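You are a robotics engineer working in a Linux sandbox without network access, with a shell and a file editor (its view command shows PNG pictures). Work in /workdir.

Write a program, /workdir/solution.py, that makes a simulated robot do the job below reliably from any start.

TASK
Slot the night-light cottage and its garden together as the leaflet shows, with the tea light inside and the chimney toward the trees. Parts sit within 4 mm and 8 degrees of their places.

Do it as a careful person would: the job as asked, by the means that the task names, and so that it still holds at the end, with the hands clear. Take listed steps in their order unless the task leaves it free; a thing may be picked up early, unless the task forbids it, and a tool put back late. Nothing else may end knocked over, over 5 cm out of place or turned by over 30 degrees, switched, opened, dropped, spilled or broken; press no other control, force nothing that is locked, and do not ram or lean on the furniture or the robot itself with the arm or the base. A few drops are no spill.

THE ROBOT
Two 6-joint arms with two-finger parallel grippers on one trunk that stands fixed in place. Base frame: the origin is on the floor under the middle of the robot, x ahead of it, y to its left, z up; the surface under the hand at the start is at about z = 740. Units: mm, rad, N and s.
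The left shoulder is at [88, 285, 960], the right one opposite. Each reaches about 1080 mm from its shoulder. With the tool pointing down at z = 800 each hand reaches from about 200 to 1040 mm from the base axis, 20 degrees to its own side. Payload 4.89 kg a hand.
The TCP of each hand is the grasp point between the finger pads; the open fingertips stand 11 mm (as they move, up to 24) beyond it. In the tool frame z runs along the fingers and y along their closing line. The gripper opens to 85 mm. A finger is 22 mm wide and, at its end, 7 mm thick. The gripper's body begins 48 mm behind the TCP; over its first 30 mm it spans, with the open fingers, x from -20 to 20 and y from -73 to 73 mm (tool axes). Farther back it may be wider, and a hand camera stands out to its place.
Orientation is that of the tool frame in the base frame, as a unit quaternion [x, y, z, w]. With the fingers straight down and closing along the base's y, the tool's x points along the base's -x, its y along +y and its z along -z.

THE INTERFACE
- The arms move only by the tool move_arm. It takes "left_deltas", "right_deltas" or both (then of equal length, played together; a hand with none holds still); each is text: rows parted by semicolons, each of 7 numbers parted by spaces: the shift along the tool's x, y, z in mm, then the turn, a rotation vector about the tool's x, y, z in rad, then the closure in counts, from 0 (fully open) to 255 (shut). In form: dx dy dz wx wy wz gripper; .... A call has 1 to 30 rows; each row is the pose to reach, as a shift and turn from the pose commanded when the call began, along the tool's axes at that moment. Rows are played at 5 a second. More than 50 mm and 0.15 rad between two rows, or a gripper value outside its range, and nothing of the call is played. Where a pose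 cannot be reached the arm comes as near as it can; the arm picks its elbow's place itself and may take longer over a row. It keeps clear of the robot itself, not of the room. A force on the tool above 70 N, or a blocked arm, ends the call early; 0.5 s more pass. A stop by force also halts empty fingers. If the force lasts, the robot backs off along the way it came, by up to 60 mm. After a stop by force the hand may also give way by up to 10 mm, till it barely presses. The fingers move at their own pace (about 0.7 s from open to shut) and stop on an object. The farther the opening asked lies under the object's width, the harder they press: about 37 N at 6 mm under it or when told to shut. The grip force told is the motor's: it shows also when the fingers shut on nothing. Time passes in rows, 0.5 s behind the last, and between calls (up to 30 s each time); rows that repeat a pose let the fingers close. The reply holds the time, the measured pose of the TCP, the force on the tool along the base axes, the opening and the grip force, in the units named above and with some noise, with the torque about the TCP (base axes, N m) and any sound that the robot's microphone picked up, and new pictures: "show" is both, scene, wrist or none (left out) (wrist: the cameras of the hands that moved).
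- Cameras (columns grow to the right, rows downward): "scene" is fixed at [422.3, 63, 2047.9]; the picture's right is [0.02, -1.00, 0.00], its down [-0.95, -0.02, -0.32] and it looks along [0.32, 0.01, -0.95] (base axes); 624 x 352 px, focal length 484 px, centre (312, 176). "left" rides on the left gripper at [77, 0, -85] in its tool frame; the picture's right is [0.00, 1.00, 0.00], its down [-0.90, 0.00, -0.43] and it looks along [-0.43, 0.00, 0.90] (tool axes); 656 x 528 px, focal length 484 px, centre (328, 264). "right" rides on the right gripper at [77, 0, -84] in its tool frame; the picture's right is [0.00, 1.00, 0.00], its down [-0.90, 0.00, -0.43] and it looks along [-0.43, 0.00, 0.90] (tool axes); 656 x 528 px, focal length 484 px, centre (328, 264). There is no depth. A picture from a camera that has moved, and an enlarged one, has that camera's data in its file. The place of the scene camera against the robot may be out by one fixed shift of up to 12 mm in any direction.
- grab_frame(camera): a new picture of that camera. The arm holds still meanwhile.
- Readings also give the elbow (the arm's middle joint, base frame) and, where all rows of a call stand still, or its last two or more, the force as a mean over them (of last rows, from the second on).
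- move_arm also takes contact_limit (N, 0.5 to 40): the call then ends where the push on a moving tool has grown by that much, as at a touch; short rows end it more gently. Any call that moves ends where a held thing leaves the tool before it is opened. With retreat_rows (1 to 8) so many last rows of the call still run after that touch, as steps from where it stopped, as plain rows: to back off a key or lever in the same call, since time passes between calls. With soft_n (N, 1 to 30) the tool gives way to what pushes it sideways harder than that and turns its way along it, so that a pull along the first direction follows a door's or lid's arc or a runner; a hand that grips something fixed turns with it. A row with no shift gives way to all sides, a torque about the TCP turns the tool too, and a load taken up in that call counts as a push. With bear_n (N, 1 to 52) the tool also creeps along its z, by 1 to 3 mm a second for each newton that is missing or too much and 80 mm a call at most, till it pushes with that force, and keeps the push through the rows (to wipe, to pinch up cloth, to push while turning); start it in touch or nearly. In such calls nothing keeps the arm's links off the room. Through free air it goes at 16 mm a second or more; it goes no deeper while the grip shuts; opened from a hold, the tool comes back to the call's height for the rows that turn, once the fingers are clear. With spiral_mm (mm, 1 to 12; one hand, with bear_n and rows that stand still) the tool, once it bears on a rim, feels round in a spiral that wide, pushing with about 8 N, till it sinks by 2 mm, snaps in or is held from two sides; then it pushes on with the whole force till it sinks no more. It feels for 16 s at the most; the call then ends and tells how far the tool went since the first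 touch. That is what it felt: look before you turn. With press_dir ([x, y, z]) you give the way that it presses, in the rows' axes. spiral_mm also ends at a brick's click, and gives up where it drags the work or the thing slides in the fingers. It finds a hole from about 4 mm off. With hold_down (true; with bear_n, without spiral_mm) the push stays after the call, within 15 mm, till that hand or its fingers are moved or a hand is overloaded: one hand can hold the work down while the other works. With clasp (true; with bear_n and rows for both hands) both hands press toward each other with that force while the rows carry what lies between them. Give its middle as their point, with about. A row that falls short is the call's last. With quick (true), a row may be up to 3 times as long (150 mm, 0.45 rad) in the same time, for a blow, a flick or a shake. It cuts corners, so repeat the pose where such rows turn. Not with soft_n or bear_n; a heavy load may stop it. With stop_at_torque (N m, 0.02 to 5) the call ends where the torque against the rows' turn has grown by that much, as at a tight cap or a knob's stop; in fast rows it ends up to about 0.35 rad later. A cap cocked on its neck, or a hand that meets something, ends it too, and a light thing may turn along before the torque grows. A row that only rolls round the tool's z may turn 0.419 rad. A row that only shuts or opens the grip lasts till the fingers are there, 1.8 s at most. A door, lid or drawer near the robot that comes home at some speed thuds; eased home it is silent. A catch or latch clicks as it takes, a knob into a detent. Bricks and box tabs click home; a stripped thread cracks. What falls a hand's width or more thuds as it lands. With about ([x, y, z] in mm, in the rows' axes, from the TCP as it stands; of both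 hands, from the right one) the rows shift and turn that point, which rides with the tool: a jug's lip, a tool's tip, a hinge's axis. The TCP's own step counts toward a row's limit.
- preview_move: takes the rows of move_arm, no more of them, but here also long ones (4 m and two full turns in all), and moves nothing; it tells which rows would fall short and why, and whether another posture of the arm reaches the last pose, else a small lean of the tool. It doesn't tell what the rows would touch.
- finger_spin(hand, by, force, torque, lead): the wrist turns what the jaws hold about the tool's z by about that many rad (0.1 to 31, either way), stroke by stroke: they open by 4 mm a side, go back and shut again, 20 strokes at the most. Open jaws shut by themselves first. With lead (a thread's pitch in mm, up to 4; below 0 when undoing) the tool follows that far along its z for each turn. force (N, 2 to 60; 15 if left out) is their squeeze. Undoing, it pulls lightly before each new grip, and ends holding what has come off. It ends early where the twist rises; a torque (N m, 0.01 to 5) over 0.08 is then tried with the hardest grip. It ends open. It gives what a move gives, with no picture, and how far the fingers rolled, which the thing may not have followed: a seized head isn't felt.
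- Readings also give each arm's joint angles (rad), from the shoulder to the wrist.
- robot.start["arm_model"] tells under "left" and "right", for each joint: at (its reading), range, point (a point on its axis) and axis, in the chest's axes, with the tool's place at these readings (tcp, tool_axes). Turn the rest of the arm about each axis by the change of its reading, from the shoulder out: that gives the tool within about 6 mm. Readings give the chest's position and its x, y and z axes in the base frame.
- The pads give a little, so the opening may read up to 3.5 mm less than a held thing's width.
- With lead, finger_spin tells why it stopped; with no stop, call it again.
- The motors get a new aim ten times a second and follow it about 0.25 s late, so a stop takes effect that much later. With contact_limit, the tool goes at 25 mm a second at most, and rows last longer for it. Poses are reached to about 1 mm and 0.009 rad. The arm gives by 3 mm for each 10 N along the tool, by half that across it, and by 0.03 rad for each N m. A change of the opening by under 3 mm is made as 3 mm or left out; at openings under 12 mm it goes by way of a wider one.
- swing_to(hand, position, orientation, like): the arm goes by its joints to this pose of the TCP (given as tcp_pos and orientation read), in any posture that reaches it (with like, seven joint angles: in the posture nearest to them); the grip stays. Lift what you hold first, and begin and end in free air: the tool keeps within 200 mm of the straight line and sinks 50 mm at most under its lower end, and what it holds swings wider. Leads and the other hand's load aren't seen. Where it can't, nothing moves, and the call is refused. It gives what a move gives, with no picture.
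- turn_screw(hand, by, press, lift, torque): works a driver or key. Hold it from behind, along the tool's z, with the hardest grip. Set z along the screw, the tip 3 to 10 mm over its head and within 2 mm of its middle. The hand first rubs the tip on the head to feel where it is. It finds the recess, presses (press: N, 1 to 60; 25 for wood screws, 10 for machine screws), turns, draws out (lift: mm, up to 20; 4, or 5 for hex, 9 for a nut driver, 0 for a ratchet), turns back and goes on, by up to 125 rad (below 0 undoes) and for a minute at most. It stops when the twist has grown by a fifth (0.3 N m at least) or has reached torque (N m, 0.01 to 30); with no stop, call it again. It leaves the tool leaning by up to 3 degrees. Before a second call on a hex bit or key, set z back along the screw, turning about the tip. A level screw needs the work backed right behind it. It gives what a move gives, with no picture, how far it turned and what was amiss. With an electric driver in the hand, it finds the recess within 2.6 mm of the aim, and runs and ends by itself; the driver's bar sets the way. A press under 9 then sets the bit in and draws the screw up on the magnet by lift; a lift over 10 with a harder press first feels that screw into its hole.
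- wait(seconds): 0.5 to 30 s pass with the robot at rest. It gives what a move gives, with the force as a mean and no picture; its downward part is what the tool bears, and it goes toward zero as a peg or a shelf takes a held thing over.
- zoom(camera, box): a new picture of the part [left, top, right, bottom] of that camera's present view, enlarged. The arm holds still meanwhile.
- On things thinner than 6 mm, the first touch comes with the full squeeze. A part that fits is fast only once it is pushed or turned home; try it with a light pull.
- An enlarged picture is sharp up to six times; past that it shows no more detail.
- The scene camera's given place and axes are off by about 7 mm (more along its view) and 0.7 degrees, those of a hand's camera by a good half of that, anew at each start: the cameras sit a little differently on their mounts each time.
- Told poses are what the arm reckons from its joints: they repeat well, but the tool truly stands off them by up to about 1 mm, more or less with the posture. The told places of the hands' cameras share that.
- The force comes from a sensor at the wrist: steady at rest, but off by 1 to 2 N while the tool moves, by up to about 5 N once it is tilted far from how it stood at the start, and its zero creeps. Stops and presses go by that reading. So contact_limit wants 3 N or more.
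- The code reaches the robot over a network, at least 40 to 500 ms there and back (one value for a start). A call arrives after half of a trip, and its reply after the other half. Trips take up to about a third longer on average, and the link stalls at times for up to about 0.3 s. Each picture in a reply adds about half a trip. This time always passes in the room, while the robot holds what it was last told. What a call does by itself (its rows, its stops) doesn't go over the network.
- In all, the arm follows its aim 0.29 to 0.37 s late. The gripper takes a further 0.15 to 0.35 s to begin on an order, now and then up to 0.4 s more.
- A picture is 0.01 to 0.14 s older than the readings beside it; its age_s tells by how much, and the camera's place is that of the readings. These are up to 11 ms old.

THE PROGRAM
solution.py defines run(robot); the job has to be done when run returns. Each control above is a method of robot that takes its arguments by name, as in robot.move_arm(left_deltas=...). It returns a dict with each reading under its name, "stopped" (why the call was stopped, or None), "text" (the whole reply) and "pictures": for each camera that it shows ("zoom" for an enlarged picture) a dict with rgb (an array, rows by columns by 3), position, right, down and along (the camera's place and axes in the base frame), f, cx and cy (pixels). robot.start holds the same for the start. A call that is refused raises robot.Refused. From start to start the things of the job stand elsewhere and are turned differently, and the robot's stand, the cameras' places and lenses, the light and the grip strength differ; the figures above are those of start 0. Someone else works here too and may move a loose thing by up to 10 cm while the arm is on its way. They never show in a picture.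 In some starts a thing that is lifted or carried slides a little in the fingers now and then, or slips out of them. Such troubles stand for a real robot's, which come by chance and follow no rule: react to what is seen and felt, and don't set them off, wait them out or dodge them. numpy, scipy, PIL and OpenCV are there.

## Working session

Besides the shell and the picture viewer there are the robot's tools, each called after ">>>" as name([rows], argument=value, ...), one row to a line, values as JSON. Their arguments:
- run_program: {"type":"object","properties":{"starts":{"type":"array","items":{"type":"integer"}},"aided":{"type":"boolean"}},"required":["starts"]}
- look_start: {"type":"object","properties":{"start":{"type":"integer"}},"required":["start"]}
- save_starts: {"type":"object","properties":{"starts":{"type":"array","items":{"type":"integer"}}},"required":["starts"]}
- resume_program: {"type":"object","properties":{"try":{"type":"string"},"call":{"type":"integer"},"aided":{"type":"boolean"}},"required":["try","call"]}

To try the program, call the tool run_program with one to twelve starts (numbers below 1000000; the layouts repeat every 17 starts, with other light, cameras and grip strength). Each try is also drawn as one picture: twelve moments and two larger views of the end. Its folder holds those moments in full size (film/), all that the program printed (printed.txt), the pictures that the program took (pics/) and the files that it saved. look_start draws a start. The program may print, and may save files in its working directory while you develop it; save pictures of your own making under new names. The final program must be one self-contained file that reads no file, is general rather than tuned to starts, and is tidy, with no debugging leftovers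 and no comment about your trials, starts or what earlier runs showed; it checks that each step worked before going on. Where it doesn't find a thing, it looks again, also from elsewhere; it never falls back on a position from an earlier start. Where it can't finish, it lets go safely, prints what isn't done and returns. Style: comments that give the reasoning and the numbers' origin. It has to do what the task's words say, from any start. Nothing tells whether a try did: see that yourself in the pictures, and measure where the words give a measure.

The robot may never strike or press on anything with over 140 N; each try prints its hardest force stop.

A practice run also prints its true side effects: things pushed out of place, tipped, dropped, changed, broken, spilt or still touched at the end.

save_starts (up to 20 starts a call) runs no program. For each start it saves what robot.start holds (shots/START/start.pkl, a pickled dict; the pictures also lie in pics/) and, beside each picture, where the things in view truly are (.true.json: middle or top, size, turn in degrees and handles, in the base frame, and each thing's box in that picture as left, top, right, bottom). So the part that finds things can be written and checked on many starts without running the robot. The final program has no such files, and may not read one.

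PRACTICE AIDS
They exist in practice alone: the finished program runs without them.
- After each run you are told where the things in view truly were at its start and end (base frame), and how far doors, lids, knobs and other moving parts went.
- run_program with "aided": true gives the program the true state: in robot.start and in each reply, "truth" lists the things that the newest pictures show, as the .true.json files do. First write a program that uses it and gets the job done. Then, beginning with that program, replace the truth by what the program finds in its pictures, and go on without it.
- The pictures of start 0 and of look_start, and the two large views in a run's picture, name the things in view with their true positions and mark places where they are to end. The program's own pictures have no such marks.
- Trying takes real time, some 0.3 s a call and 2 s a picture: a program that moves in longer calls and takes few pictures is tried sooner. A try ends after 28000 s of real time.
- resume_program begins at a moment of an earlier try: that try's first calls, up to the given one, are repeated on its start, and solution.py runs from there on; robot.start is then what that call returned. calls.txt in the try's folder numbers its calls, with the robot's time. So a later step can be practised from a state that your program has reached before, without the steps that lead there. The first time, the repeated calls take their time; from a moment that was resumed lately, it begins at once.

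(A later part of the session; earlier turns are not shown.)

```bash
cd /workdir; cat dev/src/d_search.py dev/src/e_scene.py
```

```text
# ---------------------------------------------------------------- finding things

# The material by which each thing is first spotted.
MARKS = {'base': 'lawn', 'leaflet': 'paper', 'wall rack': 'pink', 'tree rack': 'green', 'tray': 'rack', 'roof': 'tile',
         'tea light': 'wax', 'chimney': 'stone', 'toadstool': 'cap', 'door wall': 'cream', 'window wall': 'cream',
         'gable': 'pink', 'fence': 'picket', 'teal stem': 'teal', 'teal crown': 'teal', 'green stem': 'green',
         'green crown': 'green'}
BOARDS = ('base', 'wall rack', 'tree rack', 'tray')      # flat things that others may stand on
FIXTURES = BOARDS + ('leaflet',)                         # these are only ever found upright on the table


def ground(points, things):
    """The height of the table, or of a board on it, under each point."""
    heights = np.full(len(points), TABLE)
    for board in things:
        if board.kind in BOARDS:
            over = np.all(np.abs(apply(inv(board.T), points)[:, :2]) < board.shape.high[:2], axis=1)
            heights[over] = TABLE + board.shape.high[2]
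    return heights


def within_arms(points):
    """Whether points lie where the job can be: ahead of the robot, and not far beyond the arms' reach."""
    return (points[..., 0] > 500) & (points[..., 0] < 1250) & (np.abs(points[..., 1]) < 650)


class Search:
    """Looks for a thing, with those that ride on it, by the colours that the known things leave unexplained."""

    def __init__(self, views, known, group, near=None, radius=0):
        self.views, self.known, self.kind, self.shape = views, known, group[0].kind, group[0].shape
        self.mark, self.rng = MATERIAL[MARKS[self.kind]], np.random.default_rng(len(views) + len(known))
        skins = []
        for thing in group[1:] if self.kind in RACKS and group[1:] else group:      # a rack's wood is too like the table
            T, (points, faces) = pose(-self.shape.middle) @ inv(group[0].T) @ thing.T, thing.shape.skin
            shape, normals = thing.shape, thing.shape.normals[faces] @ T[:3, :3].T
            # A bare face under its paint is not seen; of the base, only the paint and the rim count.
            shown = shape.painted[faces] | (normals[:, 2] < 0.9) | (thing.kind != 'base')
            shown &= (normals[:, 2] > -0.9) | (thing.kind not in FIXTURES)
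            skins.append(np.c_[apply(T, points), normals, shape.materials[faces]][shown & (shape.materials[faces] != MATERIAL['other'])])
        self.skin = self.rng.permutation(np.vstack(skins)).astype(np.float32)
        self.hull = self.shape.corners[ConvexHull(self.shape.corners).vertices] - self.shape.middle
        self.maps = [self.unexplained(view) for view in views]
        self.spots = self.marked(near, radius)

    def unexplained(self, view):
        """For every other pixel: its tone, how ill the known things explain it, whether it can tell, and their depth."""
        drawing, tones = Drawing(view, self.known), view.tones(view.logs[::2, ::2])
        code = drawing.code[::2, ::2]
        blind = np.isin(drawing.materials, [MATERIAL[name] for name in ('other', 'pad', 'paper')])[code]
        blind = cv2.dilate(blind.astype(np.uint8), np.ones((5, 5), np.uint8)) > 0
        # The least misfit round about, so that a known thing's blurred rim leaves no trace.
        wrong = cv2.erode(misfit(tones, drawing.tones[code]), np.ones((2, 2), np.uint8))
        return np.dstack([tones, wrong, ~blind, 1 / np.maximum(drawing.nearness[::2, ::2], 1e-4)]).astype(np.float32)

    def gains(self, places, turns, count):
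        """For each pose, how much better the pictures are explained with the thing in it: in all, and per area seen."""
        skin, turns = self.skin[:count], np.swapaxes(turns, 1, 2).astype(np.float32)
        points, normals = skin[:, :3] @ turns + places[:, None].astype(np.float32), skin[:, 3:6] @ turns
        wanted, gain, area = tone_of(skin[:, 6].astype(int), normals[..., 2]), 0, 1e-6
        for view, chart in zip(self.views, self.maps):
            eye = view.T.astype(np.float32)
            rays = points - eye[:3, 3]
            local = rays @ eye[:3, :3]
            depths = np.maximum(local[..., 2], 1)
            pixels = (local[..., :2] / depths[..., None] * view.f + view.centre).astype(np.float32)
            facing = -np.einsum('ijk,ijk->ij', normals, rays) / depths
            i, j = np.nonzero((facing > 0) & view.inside(pixels, 1))
            there = chart[(pixels[i, j, 1] / 2).astype(int), (pixels[i, j, 0] / 2).astype(int)]
            weights = facing[i, j] * (400 / np.maximum(depths[i, j], 100)) ** 2 * there[:, 4] * (depths[i, j] < there[:, 5] + 3)
            gain = gain + np.bincount(i, weights * (there[:, 3] - misfit(there[:, :3], wanted[i, j])), len(places))
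            area = area + np.bincount(i, weights, len(places))
        return gain / len(skin), gain / area

    def marked(self, near, radius):
        """The rays (origin, direction, weight) of the pixels that look more like the mark than like anything known."""
        spots = []
        for view, chart in zip(self.views, self.maps):
            best = np.min([misfit(chart[..., :3], tone_of(self.mark, np.array(facing))) for facing in (0, 1)], axis=0)
            gain = cv2.blur((chart[..., 3] - best) * chart[..., 4], (3, 3))
            if self.kind not in FIXTURES:
                # A patch far larger than the thing (gloss, shadow, the wall) is no sign of it.
                width = int(2 * self.shape.radius * view.f / (view.T[2, 3] - TABLE)) + 3
                crowd = cv2.blur(np.maximum(gain, 0), (width, width))
                chart[..., 3] -= crowd
                gain -= crowd
            rows, columns = np.nonzero(gain > 0.12)
            pixels = np.c_[columns, rows] * 2.0 + 0.5
            landing = view.on_level(pixels, TABLE + 20)
            possible = within_arms(landing) & (near is None or norm(landing - near, axis=1) < radius)
            spots.append(np.c_[np.tile(view.T[:3, 3], (len(rows), 1)), view.ray(pixels), gain[rows, columns] ** 4][possible])
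        return np.vstack(spots)

    def guesses(self, way, count):
        """Poses that put some point of the thing's mark on a pixel of that colour."""
        rng, spots = self.rng, self.spots
        spots = spots[rng.choice(len(spots), count, p=spots[:, 6] / spots[:, 6].sum())]
        rests, chances = self.shape.rests
        down = {'upright': np.tile(-Z, (count, 1)), 'lying': rests[rng.choice(len(rests), count, p=chances)],
                'leaning': unit(rng.normal(size=(count, 3)))}[way]
        side = unit(np.cross(down, rng.normal(size=(count, 3))))
        turns = np.stack([side, np.cross(side, down), -down], axis=1)
        marks = self.skin[self.skin[:, 6] == self.mark, :3]
        offsets = np.einsum('nij,nj->ni', turns, marks[rng.integers(len(marks), size=count)])
        lift = (way == 'leaning') * rng.exponential(15, count) - (turns[:, 2] @ self.hull.T).min(1)
        heights = np.full(count, TABLE)
        for _ in range(2):
            reach = (heights + lift + offsets[:, 2] - spots[:, 2]) / np.minimum(spots[:, 5], -0.05)
            places = spots[:, :3] + spots[:, 3:6] * reach[:, None] - offsets
            heights = heights if self.kind in FIXTURES else ground(places, self.known)
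        return places, turns

    def best(self, way):
        """The likeliest poses of the thing 'upright', 'lying' or 'leaning': many guesses, the best of them bred a few times."""
        if not len(self.spots):
            return []
        (places, turns), size, leaning = self.guesses(way, 1200), self.shape.radius, way == 'leaning'
        for spread, keep, count in ((1, 24, 60), (0.6, 16, 80), (0.4, 12, 120), (0.25, 8, 160), (0.15, 6, 200), (0, 3, 300)):
            gains, kept = self.gains(places, turns, int(count * np.clip(size / 70, 1, 4)))[0], []
            for i in np.argsort(-gains)[:300]:
                apart = norm(places[kept] - places[i], axis=1) > 0.3 * size
                if len(kept) < keep and np.all(apart | (np.sum(turns[kept] * turns[i], axis=(1, 2)) < 2.75)):
                    kept.append(i)
            if not spread:
                return [pose(places[i], turns[i]) @ pose(-self.shape.middle) for i in kept if gains[i] > 0.6 * gains.max() > 0]
            family = np.repeat(kept, 400 // keep)
            noise = self.rng.normal(size=(2, len(family), 3)) * spread * self.rng.random((len(family), 1))
            noise[:, ::400 // keep] = 0
            places = places[family] + noise[0] * 0.35 * size
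            turns = Rotation.from_rotvec(noise[1] * (leaning, leaning, 1) * 0.45).as_matrix() @ turns[family]
            lowest = (TABLE if self.kind in FIXTURES else ground(places, self.known)) - (turns[:, 2] @ self.hull.T).min(1)
            places[:, 2] = np.maximum(places[:, 2], lowest - BASE_TOP) if leaning else lowest


# ---------------------------------------------------------------- what is where

SURE = 0.55          # the pictures bear out 0.7 to 0.95 of a thing's edges where it is, and under 0.4 elsewhere


def pooled(scores):
    """One share and one length for several things."""
    total = sum(length for _, length in scores)
    return sum(share * length for share, length in scores) / max(total, 1), total


class Scene:
    """The things on the table, as the pictures last showed them."""

    def __init__(self):
        self.things = []
        # Large things come first: once known, they no longer mislead the search for the small ones.
        for kind in ('base', 'leaflet', 'wall rack', 'tree rack', 'roof', 'tray', 'tea light', 'toadstool', 'toadstool', 'chimney'):
            lead = Thing(kind, np.eye(4), state='lost')
            self.things += [lead] + [Thing(plate_kind, shift(x, y, RACK_FLOOR), state='slotted', on=lead)
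                                     for plate_kind, x, y in RACKS.get(kind, ())]
        self.base, self.leaflet = self.things[:2]

    def group(self, thing):
        """A thing and what is slotted in it."""
        return [thing] + [other for other in self.things if other.on is thing and other.state == 'slotted']

    def known(self, *without):
        lost = [member for thing in self.things if thing.state == 'lost' for member in self.group(thing)]
        return [thing for thing in self.things if thing not in lost and thing not in without]

    def clouds(self, *without):
        return [thing.cloud for thing in self.known(*without)]

    def poses(self):
        return {thing: thing.T for thing in self.things}

    def restore(self, poses, things=None):
        for thing in things or self.things:
            thing.T = poses[thing]

    def put(self, thing, T):
        change = T @ inv(thing.T)
        for member in self.group(thing):
            member.T = change @ member.T

    def freedom(self, thing):
        """How a thing may stand off its reckoned pose."""
        if thing.state == 'resting':
            return sliding(self.group(thing), 8, 0 if thing.kind in ROUND and abs(thing.T[2, 2]) > 0.9 else 10)
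        if thing.state == 'slotted':     # a plate can lean in its slot, and slide along a rack's
            return Freedom([(thing, thing.T)], (5, 0.5, 0.5), (3, 1, 1)) if thing.on.kind in RACKS else floating(thing, 1.5, 3)
        return floating(thing, 6, 15)

    def confirm(self, thing, views):
        """Refines the pose of a thing and of the board that it is slotted in; False if the views don't show it there."""
        leads = [thing.on, thing] if thing.state == 'slotted' else [thing]
        before, targets = self.poses(), self.group(leads[0])
        scores = dict(zip(targets, fit(views, self.known(), targets, [self.freedom(lead) for lead in leads], (5, 2.5, 1.2, 0.8))))
        share, length = pooled([scores[member] for member in self.group(thing)])
        if share < SURE or length < 20:
            self.restore(before)
        return share >= SURE and length >= 20

    def can_lean(self, thing):
        """Whether something holds the thing up so, and it is not sunk in the table or, unless upright in a slot, in a board."""
        cloud = thing.cloud
        floor = TABLE if thing.T[2, 2] > 0.97 else ground(cloud, self.known(thing))
        return np.min(cloud[:, 2] - floor) > -2.5 and cKDTree(cloud).query(np.vstack(self.clouds(thing) + [Z]))[0].min() < 6

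    def attempt(self, thing, T, state, views):
        """Fits a thing from a guessed pose. Returns its merit (edge borne out less edge missed), share, pose and state."""
        self.put(thing, T)
        thing.state, group = state, self.group(thing)
        showing = [view for view in views if view.inside(view.project(thing.middle)[0], -thing.shape.radius / 2)]
        showing = sorted(showing, key=lambda view: view.project(thing.middle)[1] / view.f)[:4]
        reaches = (25, 12, 6, 3, 1.5) if thing.kind == 'leaflet' else (6, 3, 1.5, 1)
        share, length = pooled(fit(showing, self.known(), group, [self.freedom(thing)], reaches))
        if length < 2 * thing.shape.radius or state == 'leaning' and not self.can_lean(thing):
            share = 0
        # A pose that is free to tilt can always fit a little better, so it has to win clearly.
        return (2 * share - 1) * length * (0.85 if state == 'leaning' else 1), share, thing.T, state

    def lookalikes(self, thing, T):
        """The poses that are easily taken for T: turned round or over, and those laid flat that nearly lie so."""
        shape, known = thing.shape, self.known(*self.group(thing))
        bulk = pose(shape.middle * (1, 1, 0) + Z * (8.3 if thing.kind == 'tea light' else shape.middle[2]))
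        turns = [turn(Z, a) for a in range(0, 360, 90 if thing.kind == 'chimney' else 180 if thing.kind in ('base', 'roof', 'tray') else 360)]
        turns += [] if thing.kind in FIXTURES + ('roof',) else [turn(X, 180) @ same for same in turns]
        for guess in [T @ bulk @ same @ inv(bulk) for same in turns]:
            if thing.kind not in FIXTURES:
                yield guess, 'leaning'
            downs = shape.rests[0][shape.rests[1] > 0] @ guess[:3, :3].T
            down, middle = downs[downs[:, 2].argmin()], apply(guess, shape.middle)
            if angle(down, -Z) < 15:
                flat = pose(middle) @ turn(unit(np.cross(down, -Z)), angle(down, -Z)) @ pose(-middle) @ guess
                floor = TABLE if thing.kind in FIXTURES else ground(middle[None], known)[0]
                yield moved(flat, Z * (floor - apply(flat, shape.corners)[:, 2].min())), 'resting'

    def find(self, thing, views, near=None, radius=0):
        """Looks for a thing anywhere in the views, or near a point. If it isn't there, nothing changes."""
        before, state, group = self.poses(), thing.state, self.group(thing)
        search = Search(views, self.known(*group), group, near, radius)
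        guesses = [(T, 'leaning' if way == 'leaning' else 'resting')
                   for way in (['upright'] if thing.kind in FIXTURES else ['upright', 'lying', 'leaning']) for T in search.best(way)]
        guesses.append((thing.T, 'resting' if thing.kind in FIXTURES or state == 'resting' else 'leaning'))
        best = max((self.attempt(thing, *guess, views) for guess in guesses), key=lambda result: result[0])
        if best[1] > 0.4:
            best = max([best] + [self.attempt(thing, *guess, views) for guess in self.lookalikes(thing, best[2])],
                       key=lambda result: result[0])
        if best[1] < SURE:
            self.restore(before)
            thing.state = state
            return False
        self.put(thing, best[2])
        under = [board for board in self.known(thing) if thing.kind not in FIXTURES and ground(thing.middle[None], [board])[0] > TABLE]
        thing.state, thing.on = best[3], (under + [None])[0]
        return True

    def refresh(self, views):
        """Checks all that the views show and follows what has been moved. Returns what has gone from sight."""
        leads = [thing for thing in self.known(self.leaflet) if thing.state in ('resting', 'leaning')]
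        before, targets = self.poses(), [member for lead in leads for member in self.group(lead)]
        scores = dict(zip(targets, fit(views, self.known(), targets, [self.freedom(lead) for lead in leads], (5, 2.5, 1.2))))
        strays = []
        for lead in leads:
            share, length = pooled([scores[member] for member in self.group(lead)])
            # A glimpse from afar is no better than what is known, unless it shows a real change.
            if share < SURE or length < 3 * lead.shape.radius or gap(before[lead], lead.T)[0] < 2:
                self.restore(before, self.group(lead))
            if share < 0.4 and length > 3 * lead.shape.radius:
                strays.append((lead, share))
        return [lead for lead, share in strays if not self.find(lead, views, lead.middle, 130 + lead.shape.radius) and share < 0.25]
```

```bash
cd /workdir; cat dev/src/g_grips.py dev/src/h_mover.py
```

```text
# ---------------------------------------------------------------- grips and places

# Where a plate is pinched by its faces near the top, as (x, z); the first is over its middle.
TOPS = {'door wall': [(0, 57), (22, 57), (-22, 57)], 'window wall': [(0, 57), (22, 57), (-22, 57)],
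        'gable': [(0, 66), (18, 53), (-18, 53)], 'fence': [(0, 27), (10.5, 27), (-10.5, 27), (20, 27), (-20, 27)],
        'teal stem': [(0, 44), (7, 44), (-7, 44), (11, 44), (-11, 44)], 'green stem': [(0, 61), (7, 61), (-7, 61)],
        'teal crown': [(0, 54)], 'green crown': [(0, 73)]}
# A plate that lies flat is taken between two edges: the spot (x, z), the closing line and the width there.
EDGES = {'door wall': [(26, 33.25, Z, 66.5), (-26, 33.25, Z, 66.5)],
         'window wall': [(22, 33.25, Z, 66.5), (-22, 33.25, Z, 66.5)],
         'gable': [(0, 32, X, 80), (0, 14, X, 80)], 'fence': [(0, 18, X, 60), (10.5, 18.25, Z, 36.5), (-10.5, 18.25, Z, 36.5)],
         'teal stem': [(0, 12, X, 42), (0, 27.25, Z, 54.5)], 'green stem': [(0, 12, X, 50), (0, 36.25, Z, 72.5)],
         'teal crown': [(0, 3, X, 42), (0, 35, Z, 70)], 'green crown': [(0, 3, X, 50)]}


class Grip:
    """The tool's pose G in a part's frame, with the part's width there. 'cost' ranks grips; a degree of tilt costs about 1."""

    def __init__(self, G, width, cost=0.0, fine=True):
        self.G, self.width, self.cost, self.fine = G, width, cost, fine      # only a fine grip can fit the part in
        self.opening = min(width + 11, 85)


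def pinches(kind):
    """Ways to pinch a part: spot, closing line, width, way in, {fingertips' depth past the spot: cost}, whether fine."""
    if kind == 'tea light':
        return [((0, 0, 10), Y, 38, -Z, {1: 0, 6: 5}, True)]
    if kind == 'toadstool':
        return [((0, 0, 24.5), Y, 22, -Z, {6: 0, 3: 8}, True), ((0, 0, 7), Y, 8, Z, {3: 30}, False)]
    if kind == 'chimney':
        return [((0, 0, z), closing, width, -Z, {7: cost, 3: cost + 8}, z > 20) for closing, width in ((Y, 20), (X, 18))
                for z, cost in ((27, 0), (31, 6), (11, 6))] + [((0, 0, 22), Z, 44, X, {5: 30}, False)]
    if kind == 'roof':
        ways = [((x, 0, 54), Y, PLY, -Z, {7: abs(x), 4: 10 + abs(x)}, True) for x in (0, -12)]
        for side in (1, -1):
            slope = turn(X, -40 * side)[:3, :3]
            ways.append(((0, 39 * side, 9.4), slope @ Z, PLY, -side * slope @ Y, {8: 20}, False))
            ways += [((53 * end, 30 * side, 17), slope @ Z, PLY, -end * X, {7: 30}, False) for end in (1, -1)]
        return ways
    ways = [((x, 0, z), Y, PLY, -Z, {9: 0.4 * abs(x), 5: 10 + 0.4 * abs(x)}, True) for x, z in TOPS[kind]]
    shape = SHAPES[kind]
    for inward in (X, -X, Z):
        points = shape.skin[0] * (1, 0, 1)
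        rim = points[np.argmin(points @ inward + 0.15 * norm(points - shape.middle, axis=1))]
        ways.append((rim + 7 * inward, Y, PLY, inward, {7: 20}, False))
    # The fingertips stop half a millimetre short of the top that the plate lies on.
    return ways + [((x, 0, z), closing, width, Y, {2: 20 + 8 * k, 6: 15 + 8 * k}, False)
                   for k, (x, z, closing, width) in enumerate(EDGES[kind])]


@functools.lru_cache(maxsize=None)
def grips_of(kind):
    """All pinches, from every 15 degrees round the closing line, that don't run the gripper into the part itself."""
    grips, part = [], Room([SHAPES[kind].cloud], floor=-1e4)
    for spot, closing, width, inward, depths, fine in pinches(kind):
        for tilt, (depth, cost) in itertools.product(range(-180, 180, 15), depths.items()):
            if kind in TOPS and abs(tilt) > (75 if width == PLY else 15):
                continue
            for sense in (1,) if kind in ROUND else (1, -1):
                G = tool_pose(spot, inward, sense * closing) @ turn(Y, tilt) @ shift(z=depth - fingertip(width))
                grip = Grip(G, width, cost, fine)
                if min(part.gripper(G, width + 2, 4) + part.gripper(G @ shift(z=-20), grip.opening, 4)) > 0.4:
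                    grips.append(grip)
    return grips


def alike(kind):
    """The turns that leave a part the same."""
    return [turn(Z, a) for a in range(0, 360, 15 if kind in ROUND else 360 if kind == 'roof' else 180)]


class Place:
    """Where a part belongs on the base. It first meets what takes it 'depth' mm above there."""

    def __init__(self, kind, T, depth, needs=(), name=None):
        self.kind, self.T, self.depth, self.needs, self.name = kind, T, depth, needs, name or kind


def leaflet_steps():
    """The places in the leaflet's order."""
    cottage, across = shift(*COTTAGE, BASE_TOP), turn(Z, 90)
    light = Place('tea light', cottage @ shift(z=-RECESS_DEPTH), RECESS_DEPTH)
    walls = [Place(kind, cottage @ shift(0, y, -TAB), TAB) for kind, y in (('door wall', -WALL_Y), ('window wall', WALL_Y))]
    gables = [Place('gable', cottage @ shift(x) @ across, 56, walls, name)
              for x, name in ((-GABLE_X, 'outer gable'), (GABLE_X, 'inner gable'))]
    # The ribs under the roof drop 13 mm between the gables' tips; the notch in the ridge is toward the trees.
    roof = Place('roof', cottage @ shift(z=ROOF_RISE), 13, gables + [light])
    chimney = Place('chimney', roof.T @ shift(NOTCH_X, 0, 39.7), 21.3, [roof])
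    stems = [Place(colour + ' stem', shift(*spot, BASE_TOP - TAB), TAB) for colour, spot in TREES.items()]
    crowns = [Place(colour + ' crown', shift(*spot, BASE_TOP) @ across, SHAPES[stem.kind].high[2] - TAB, [stem])
              for stem, (colour, spot) in zip(stems, TREES.items())]
    garden = [Place(kind, shift(*spot, BASE_TOP - TAB), TAB, name='%s %d' % (kind, k + 1))
              for kind, spots in (('toadstool', TOADSTOOLS), ('fence', FENCES)) for k, spot in enumerate(spots)]
    return [light] + walls + gables + [roof, chimney] + stems + crowns + garden


HOVER = 12.0         # a part waits this far over its first touch while it is measured
APPROACH = 42.0      # the fingers come and go along their own axis over this length
LIFT = 16.0          # a part is first lifted this far straight up, clear of a rack's slot


class Planner:
    """Chooses hands and grips for one part, by reach, by room, and by how upright the tool can stay."""

    def __init__(self, arms, things, part):
        self.arms, self.part = arms, part
        self.room = Room(thing.cloud for thing in things if thing is not part)

    def strain(self, hand, T, tilt_cost):
        arm, tilt = self.arms[hand], math.degrees(math.acos(min(1.0, max(-1.0, -T[2, 2]))))
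        spare = arm.spare(T) if tilt < 72 else -1
        if spare < 0:
            return np.inf
        across = -arm.side * (T[1, 3] - TOOL_LENGTH * T[1, 2])          # how far the wrist is on the other arm's side
        return tilt_cost * tilt + 0.3 * max(0, 30 - spare) + max(0, 8 - spare) + 0.05 * abs(arm.roll(T)) + 0.08 * max(0, across)

    def crowding(self, hand, grip, T, rise):
        """The cost of having little room at T, on the fingers' way to it, and on the part's way up from it."""
        arm, worst, other = self.arms[hand], 0.0, OTHER[hand]
        if any(between_arms(self.arms, {hand: moved(T @ shift(z=-APPROACH), up * Z), other: self.arms[other].rest}) < APART
               for up in (0, 60, 120)):
            return np.inf
        stages = [(T @ shift(z=-back), grip.opening) for back in (0, APPROACH / 2, APPROACH)]
        for stage, opening in stages + [(moved(T, up * Z), grip.width) for up in np.linspace(0, rise, int(rise / 20) + 2)]:
            if arm.spare(stage) < 0 or not arm.keeps_in(stage):
                return np.inf
            pads, rest = self.room.gripper(stage, opening, 8)
            if pads < 0.2 or rest < 1.5 or self.room.balls(arm.links(stage)[-9:], LINK_RADIUS) < 8:
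                return np.inf
            worst = max(worst, 6 * (4 - pads), 8 * (7 - rest))
        return worst

    def options(self, hands, grips, poses, tilt_cost, rise):
        """For each hand and grip: a lower bound of its cost, and a function for its true cost and the part's best pose."""
        def best(hand, grip, ranked):
            found = np.inf, None
            for strain, k in ranked:
                if strain < found[0]:
                    found = min(found, (strain + self.crowding(hand, grip, poses[k] @ grip.G, rise), poses[k]), key=lambda e: e[0])
            return found
        table = {}
        for hand, grip in itertools.product(hands, grips):
            ranked = sorted((self.strain(hand, T @ grip.G, tilt_cost), k) for k, T in enumerate(poses))
            if ranked[0][0] < np.inf:
                table[hand, grip] = ranked[0][0], functools.lru_cache(functools.partial(best, hand, grip, ranked))
        return table

    def takes(self, hands=HANDS):
        poses = [self.part.T @ same for same in alike(self.part.kind)]
        return self.options(hands, grips_of(self.part.kind), poses, 0.5, LIFT)

    def puts(self, target, depth, hands=HANDS, grips=None):
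        grips = grips or [grip for grip in grips_of(self.part.kind) if grip.fine]
        grips = [grip for grip in grips if angle(target[:3, :3] @ grip.G[:3, 2], -Z) < 55]
        return self.options(hands, grips, [target @ same for same in alike(self.part.kind)], 1.0, depth + HOVER)

    def stands(self, poses, hands=HANDS, grips=None):
        """The ways to stand the part upright at one of the poses."""
        grips = [grip for grip in grips or grips_of(self.part.kind) if angle(grip.G[:3, 2], -Z) < 65]
        return self.options(hands, grips, poses, 0.5, LIFT) if poses else {}

    @staticmethod
    def ranked(*tables, most=1):
        """The cheapest hands and grips that all tables allow, as (cost, hand, grip, the part's pose by each table)."""
        keys = [key for key in tables[0] if all(key in table for table in tables)]
        found = []
        for bound, key in sorted(((key[1].cost + sum(table[key][0] for table in tables), key) for key in keys), key=lambda e: e[0]):
            if len(found) >= most and bound >= found[most - 1][0]:
                break
            if all(table[key][1]()[0] < np.inf for table in tables):
                costs, poses = zip(*[table[key][1]() for table in tables])
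                found = sorted(found + [(key[1].cost + sum(costs), *key, *poses)], key=lambda e: e[0])
        return found[:most]

    def meeting(self, hand, first, second):
        """A pose of the part in the air at which 'hand' holds it by the first grip and the other hand by the second."""
        a, b, side = first[:3, 2], second[:3, 2], self.arms[hand].side
        if not 40 < angle(a, b) < 140:
            return np.inf, None
        # Both tools lean alike from their own sides, then the pair is turned and tipped until both arms are at ease.
        level, best = inv(tool_pose(self.part.shape.middle, -(a + b), side * (b - a))), (np.inf, None)
        for yaw, ahead, aside in itertools.product((0, 25, -25, 50, -50), (0, -20, 15), (0, 20, -20)):
            T = shift(660, 0, TABLE + 190) @ turn(Y, ahead) @ turn(X, aside) @ turn(Z, yaw) @ level
            stages = [(hand, T @ first), (OTHER[hand], T @ second)]
            cost = sum(self.strain(who, tool, 0.1) + self.strain(who, tool @ shift(z=-80), 0.1) for who, tool in stages) / 2
            if (cost < best[0] and all(min(self.room.gripper(tool, 85)) > 20 for _, tool in stages)
                    and between_arms(self.arms, dict(stages), False) > APART):
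                best = cost, T
        return best

    def handovers(self, takes, puts):
        """The cheapest way to pass the part on: (cost, the take, the put, the second grip's pose, the meeting)."""
        best, pairs = (np.inf,), [(take, put) for take in takes for put in puts if take[1] != put[1]]
        clouds = {take[2]: Room([apply(take[2].G, gripper_cloud(round(o))) for o in (take[2].width, take[2].opening)], -1e4)
                  for take in takes}
        for take, put in sorted(pairs, key=lambda pair: pair[0][0] + pair[1][0]):
            if take[0] + put[0] + 15 >= best[0]:
                break
            for same in alike(self.part.kind)[::3 if self.part.kind in ROUND else 1]:
                second, room = same @ put[2].G, clouds[take[2]]
                least = min(room.gripper(second, put[2].opening, 10))
                if least > 3 and min(room.gripper(second @ shift(z=-25), put[2].opening, 4)
                                     + room.gripper(take[2].G @ shift(z=25) @ inv(take[2].G) @ second, put[2].width, 4)) > 2:
                    cost, T = self.meeting(take[1], take[2].G, second)
                    best = min(best, (take[0] + put[0] + cost + 6 * (10 - least), take, put, second, T), key=lambda e: e[0])
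        return best


def between_arms(arms, tools, hands_too=True):
    """The room between the two arms. Hands that are to meet are left out against each other."""
    bulks = {hand: arms[hand].bulk(tools[hand]) for hand in HANDS}
    owns = bulks if hands_too else {hand: arms[hand].links(tools[hand]) for hand in HANDS}
    return min(norm(owns[hand][:, None] - bulks[OTHER[hand]], axis=2).min() for hand in HANDS) - 2 * LINK_RADIUS



# ---------------------------------------------------------------- moving about and looking

# Where each hand looks (x, and y on its own side) and from which azimuth and elevation, to see the whole table.
STATIONS = ((720, 330, 180, 74), (930, 255, 135, 67), (940, 50, 170, 60), (720, 70, 180, 74))
ROOMY = 22.0         # the room kept on the way: things are known to a few mm, and the arm trails its aim


def exposure(points, others, away):
    """How many 5 mm cells of the points an eye far off in that direction sees among the other points."""
    local = np.vstack([points, others]) @ tool_pose(0, away, Z + 0.01 * Y)[:3, :3]
    order = np.argsort(-local[:, 2])
    foremost = np.unique(np.round(local[order, :2] / 5) @ (1, 1000), return_index=True)[1]
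    return np.sum(order[foremost] < len(points))


class Mover(Rig):
    """Moves the hands, and what they hold, clear of the scene, and keeps the scene up to date."""

    def __init__(self, robot):
        super().__init__(robot)
        self.scene, self.rng = Scene(), np.random.default_rng(0)
        self.loads = {}                  # for each hand that holds something: the part and the grip

    def free_hands(self, near):
        return sorted((hand for hand in HANDS if hand not in self.loads), key=lambda hand: norm(near - self.arms[hand].shoulder))

    def holds(self, hand, width):
        """Whether the fingers stand on something that wide; the pads give by up to 3.5 mm."""
        return -4 < self.opening(hand) - width < 3

    def play(self, hand, poses, **options):
        stopped = super().play(hand, poses, **options)
        for holder, (part, grip) in list(self.loads.items()):
            part.T = self.tool(holder) @ inv(grip.G)
            if not self.holds(holder, grip.width):
                del self.loads[holder]
                part.state = 'lost'
                raise Trouble('the %s slipped out of the fingers' % part.kind)
        return stopped

    def hand_cloud(self, hand, T=None):
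        return apply(self.tool(hand) if T is None else T, gripper_cloud(round(self.opening(hand))))

    def clearance(self, hand, T, room):
        """The least room that the hand, its arm and its load have at T."""
        gaps = [*room.gripper(T, self.opening(hand)), room.balls(self.arms[hand].links(T)[-12:], LINK_RADIUS)]
        if hand in self.loads:
            part, grip = self.loads[hand]
            gaps.append(room.balls(apply(T @ inv(grip.G), part.shape.cloud[::3])))
        return min(gaps)

    def apart(self, hand, T, hands_too=False):
        return between_arms(self.arms, {hand: T, OTHER[hand]: self.tool(OTHER[hand])}, hands_too)

    def doorstep(self, hand, T, room):
        """T, or a pose back from it along the fingers if the way straight up is roomier from there."""
        enough, best = min(self.clearance(hand, T, room), 6) - 0.5, (-np.inf, T)
        for back in (0, 20, 40):
            step = T @ shift(z=-back)
            way = [between(T, step, share) for share in (0.25, 0.5, 0.75, 1)] + [moved(step, up * Z) for up in range(6, 130, 6)]
            best = max(best, (min(self.clearance(hand, stage, room) for stage in way), step), key=lambda entry: entry[0])
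            if best[0] > enough:
                break
        return best[1]

    def route(self, hand, goal, lowest=0.0, leeway=0.0):
        """The lowest clear way to the goal that crosses at 'lowest' or above, as legs: out, up, across, down and in; or None."""
        load = self.loads.get(hand, ())[:1]
        room = Room(self.scene.clouds(*load) + [self.hand_cloud(OTHER[hand])])
        first, last = self.aims[hand], goal
        if norm((last - first)[:2, 3]) > 30:
            # Crossing 70 mm over the table clears loose things, wherever someone has put them.
            below = max([fingertip(0)] + [first[2, 3] - part.cloud[:, 2].min() for part in load])
            lowest = max(lowest, TABLE + 70 + below)
        if lowest or abs((last - first)[2, 3]) > 30:
            first, last = self.doorstep(hand, first, room), self.doorstep(hand, last, room)
        ends = [(T, min(self.clearance(hand, T, room) - 1.5, 0.5)) for T in (first, last)]
        apart = min(self.apart(hand, first) - 5, ROOMY) - 2 * leeway

        def clear(T):
            # Straight over either end it is enough not to touch.
            needed = min(least + 0.5 * norm((T - end)[:2, 3]) + max(gap(T, end)[1] - 8, 0) for end, least in ends)
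            return self.clearance(hand, T, room) >= min(needed, ROOMY) - leeway and self.apart(hand, T) >= apart
        for level in max(first[2, 3], last[2, 3], lowest) + np.arange(0, 250, 20):
            up, across, down = self.arms[hand].sweep(first, last, level)
            if all(clear(T) for T in across + up + down):
                return [first], up, across, down, [goal]
        return None

    def travel(self, hand, goal, stay_at=0.0):
        """Takes a hand to a pose, or only to the spot above it at the height 'stay_at' or more."""
        other, options = OTHER[hand], {}
        if other not in self.loads and self.apart(hand, goal, True) < APART - 10:
            self.park(other)
        legs = self.route(hand, goal, stay_at)
        if legs is None and other not in self.loads and self.park(other):
            legs = self.route(hand, goal, stay_at)
        if legs is None:
            # A way that is too tight by a few mm is taken slowly and by feel.
            legs, options = self.route(hand, goal, stay_at, 4) or self.route(hand, goal, stay_at, 10), {'contact_limit': 8}
        if legs is None:
            raise Trouble('the %s hand has no clear way' % hand)
        legs = legs[:3] if stay_at else legs
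        if self.follow(hand, *legs, **options) or gap(self.tool(hand), legs[-1][-1])[0] > 12:
            self.aims[hand] = self.tool(hand)
            raise Trouble('the %s hand was held up on its way' % hand)

    def park(self, hand):
        """Takes a hand out of the way; False if it is there already, or can't go."""
        rest = self.arms[hand].rest
        legs = gap(self.tool(hand), rest)[0] > 20 and self.route(hand, rest)
        return bool(legs) and not self.follow(hand, *legs)

    def aim(self, hands, target, worth, beside=None):
        """Turns one hand's camera on the target from the direction that is worth most, clear of the other hand's poses."""
        room, tried = Room(self.scene.clouds(), TABLE + 90), itertools.count()
        # A little chance in the ranking makes a second look come from elsewhere.
        directions = sorted(itertools.product(range(0, 360, 15), (30, 42, 55, 70)),
                            key=lambda d: -worth(bearing(*d)) * self.rng.uniform(0.9, 1))
        for (azimuth, elevation), distance, twirl, hand in itertools.product(directions, (310, 390), (0, 45, -45), hands):
            T, arm, other = camera_pose(target, distance, azimuth, elevation, twirl), self.arms[hand], OTHER[hand]
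            others = beside or [self.tool(other) if other in self.loads else self.arms[other].rest]
            if (arm.spare(T) > 5 and T[0, 3] > 450 and T[2, 2] < -0.6 and arm.keeps_in(T)
                    and min(*room.gripper(T, 85), room.balls(arm.links(T)[-12:], LINK_RADIUS)) >= 30
                    and all(between_arms(self.arms, {hand: T, other: tool}) > APART for tool in others)):
                if other not in self.loads and not beside:
                    self.park(other)
                if next(tried) > 5 or self.route(hand, T):
                    self.travel(hand, T)
                    self.open_to(hand, 85)
                    return hand
        raise Trouble('there is no place to look from')

    def look(self, points, count, radius, subjects=()):
        """Pictures of the points from 'count' sides, each taking in that radius round them."""
        target, views = points.mean(0), []
        hiding = np.vstack(self.scene.clouds(*subjects) + [self.hand_cloud(hand) for hand in self.loads] + [Z])
        hiding = hiding[norm(hiding - target, axis=1) < 230]
        seen = functools.lru_cache(None)(lambda *away: exposure(points, hiding, np.array(away)))
        for _ in range(count):
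            hand = self.aim(self.free_hands(target), target, lambda away: seen(*away) * np.prod(
                [min(angle(away, view.T[:3, 3] - target) / 50, 1) for view in views]))
            views.append(self.view(hand, target, radius))
        return views

    def survey(self, swing=0):
        """Pictures of the whole table; 'swing' turns their directions, for a second look."""
        views = []
        for hand in self.free_hands(Y):
            side = self.arms[hand].side
            if OTHER[hand] not in self.loads:
                self.park(OTHER[hand])
            for x, y, azimuth, elevation in STATIONS:
                T = camera_pose(np.array([x, y * side, TABLE]), 460, (azimuth + swing) * side, elevation)
                with contextlib.suppress(Trouble):
                    self.travel(hand, T)
                    self.open_to(hand, 85)
                    views.append(self.view(hand))
        return views

    def calibrate(self, hand, surveyed):
        """Finds how a camera sits and tints, from pictures of the base from several sides; False if they disagree."""
        base, side, views = self.scene.base, self.arms[hand].side, []
        for wish in (bearing(180, 50), bearing(90 * side, 50), bearing(-120 * side, 70)):
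            self.aim([hand], base.middle, lambda away: 1 / (10 + angle(away, wish)))
            views.append(self.view(hand))
        own, start, results = views + [view for view in surveyed if view.hand == hand], base.T, []
        # The error along the view is the largest and the hardest to see, so three guesses of it are tried.
        for forward in (-7, 0, 7):
            base.T = start
            for view in own:
                view.T, view.slack = view.told @ shift(z=forward), 0
            freedoms = [Freedom([(view, view.T) for view in own], (5, 5, 8), 0.7), sliding([base], 8, 2)]
            share = fit(own, [base], [base], freedoms, (10, 6, 4, 2, 1, 0.8))[0][0]
            results.append((share, inv(own[0].told) @ own[0].T, base.T))
        _, self.fixes[hand], base.T = max(results, key=lambda result: result[0])
        lawn = []
        for view in own:
            view.T, view.slack = view.told @ self.fixes[hand], 0.7
            drawing = Drawing(view, [base])
            lawn.append(view.logs[drawing.materials[drawing.code] == MATERIAL['lawn']] @ TO_TONE)
        self.casts[hand] = np.median(np.vstack(lawn), axis=0) - TONES['lawn'][1]
        for view in own:
            view.cast = self.casts[hand]
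        scores = [fit([view], [base], [base], [], (1.5,))[0] for view in own]
        return all(share > 0.45 for share, length in scores if length > 500)

    def get_bearings(self):
        """Calibrates both cameras and finds everything."""
        scene = self.scene
        for swing in (0, 25, -20, 0):
            views = self.survey(swing)
            if scene.find(scene.base, views):
                scene.find(scene.leaflet, views)
                if all(self.calibrate(hand, views) for hand in HANDS):
                    break
        else:
            raise Trouble('the base was not found')
        self.slack = 0.7                 # the arms' own error
        missing = [thing for thing in scene.things[1:] if thing.state != 'slotted' and not scene.find(thing, views)]
        if missing:
            views = self.survey(25)
            for thing in missing:
                scene.find(thing, views)

    def hunt(self, thing):
        """Looks for a thing round where it last was, then all over the table from one side and another."""
        scene, thing.state = self.scene, 'lost'
        spot = np.r_[thing.middle[:2], TABLE + BASE_TOP]
        if within_arms(spot):
            patch = spot + [(x, y, 4) for x in range(-90, 91, 5) for y in range(-90, 91, 5)]
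            views = self.look(patch, 3, 200)
            scene.refresh(views)
            if scene.find(thing, views, spot, 250):
                return
        for swing in (0, 25):
            views = self.survey(swing)
            scene.refresh(views)
            if scene.find(thing, views):
                return
        raise Trouble('the %s was not found' % thing.kind)

    def review(self, thing):
        """Looks closely at a thing, and at what is round it, until its pose is sure. Returns the last views."""
        scene = self.scene
        for _ in range(4):
            board = thing.on if thing.state == 'slotted' else None
            if thing not in scene.known():
                self.hunt(board or thing)
            spot, loose = thing.middle, board is None and thing.kind not in FIXTURES
            views = self.look(thing.cloud, 1 + loose, thing.shape.radius + 70, [thing])
            gone = scene.refresh(views)
            if scene.find(thing, views, thing.middle, 60) if loose else scene.confirm(thing, views):
                for other in gone:
                    with contextlib.suppress(Trouble):
                        self.hunt(other)
                if norm(thing.middle - spot) < 25:
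                    return views
            else:
                (board if board and not scene.confirm(board, views) else thing).state = 'lost'
        raise Trouble('the %s could not be made out' % thing.kind)
```

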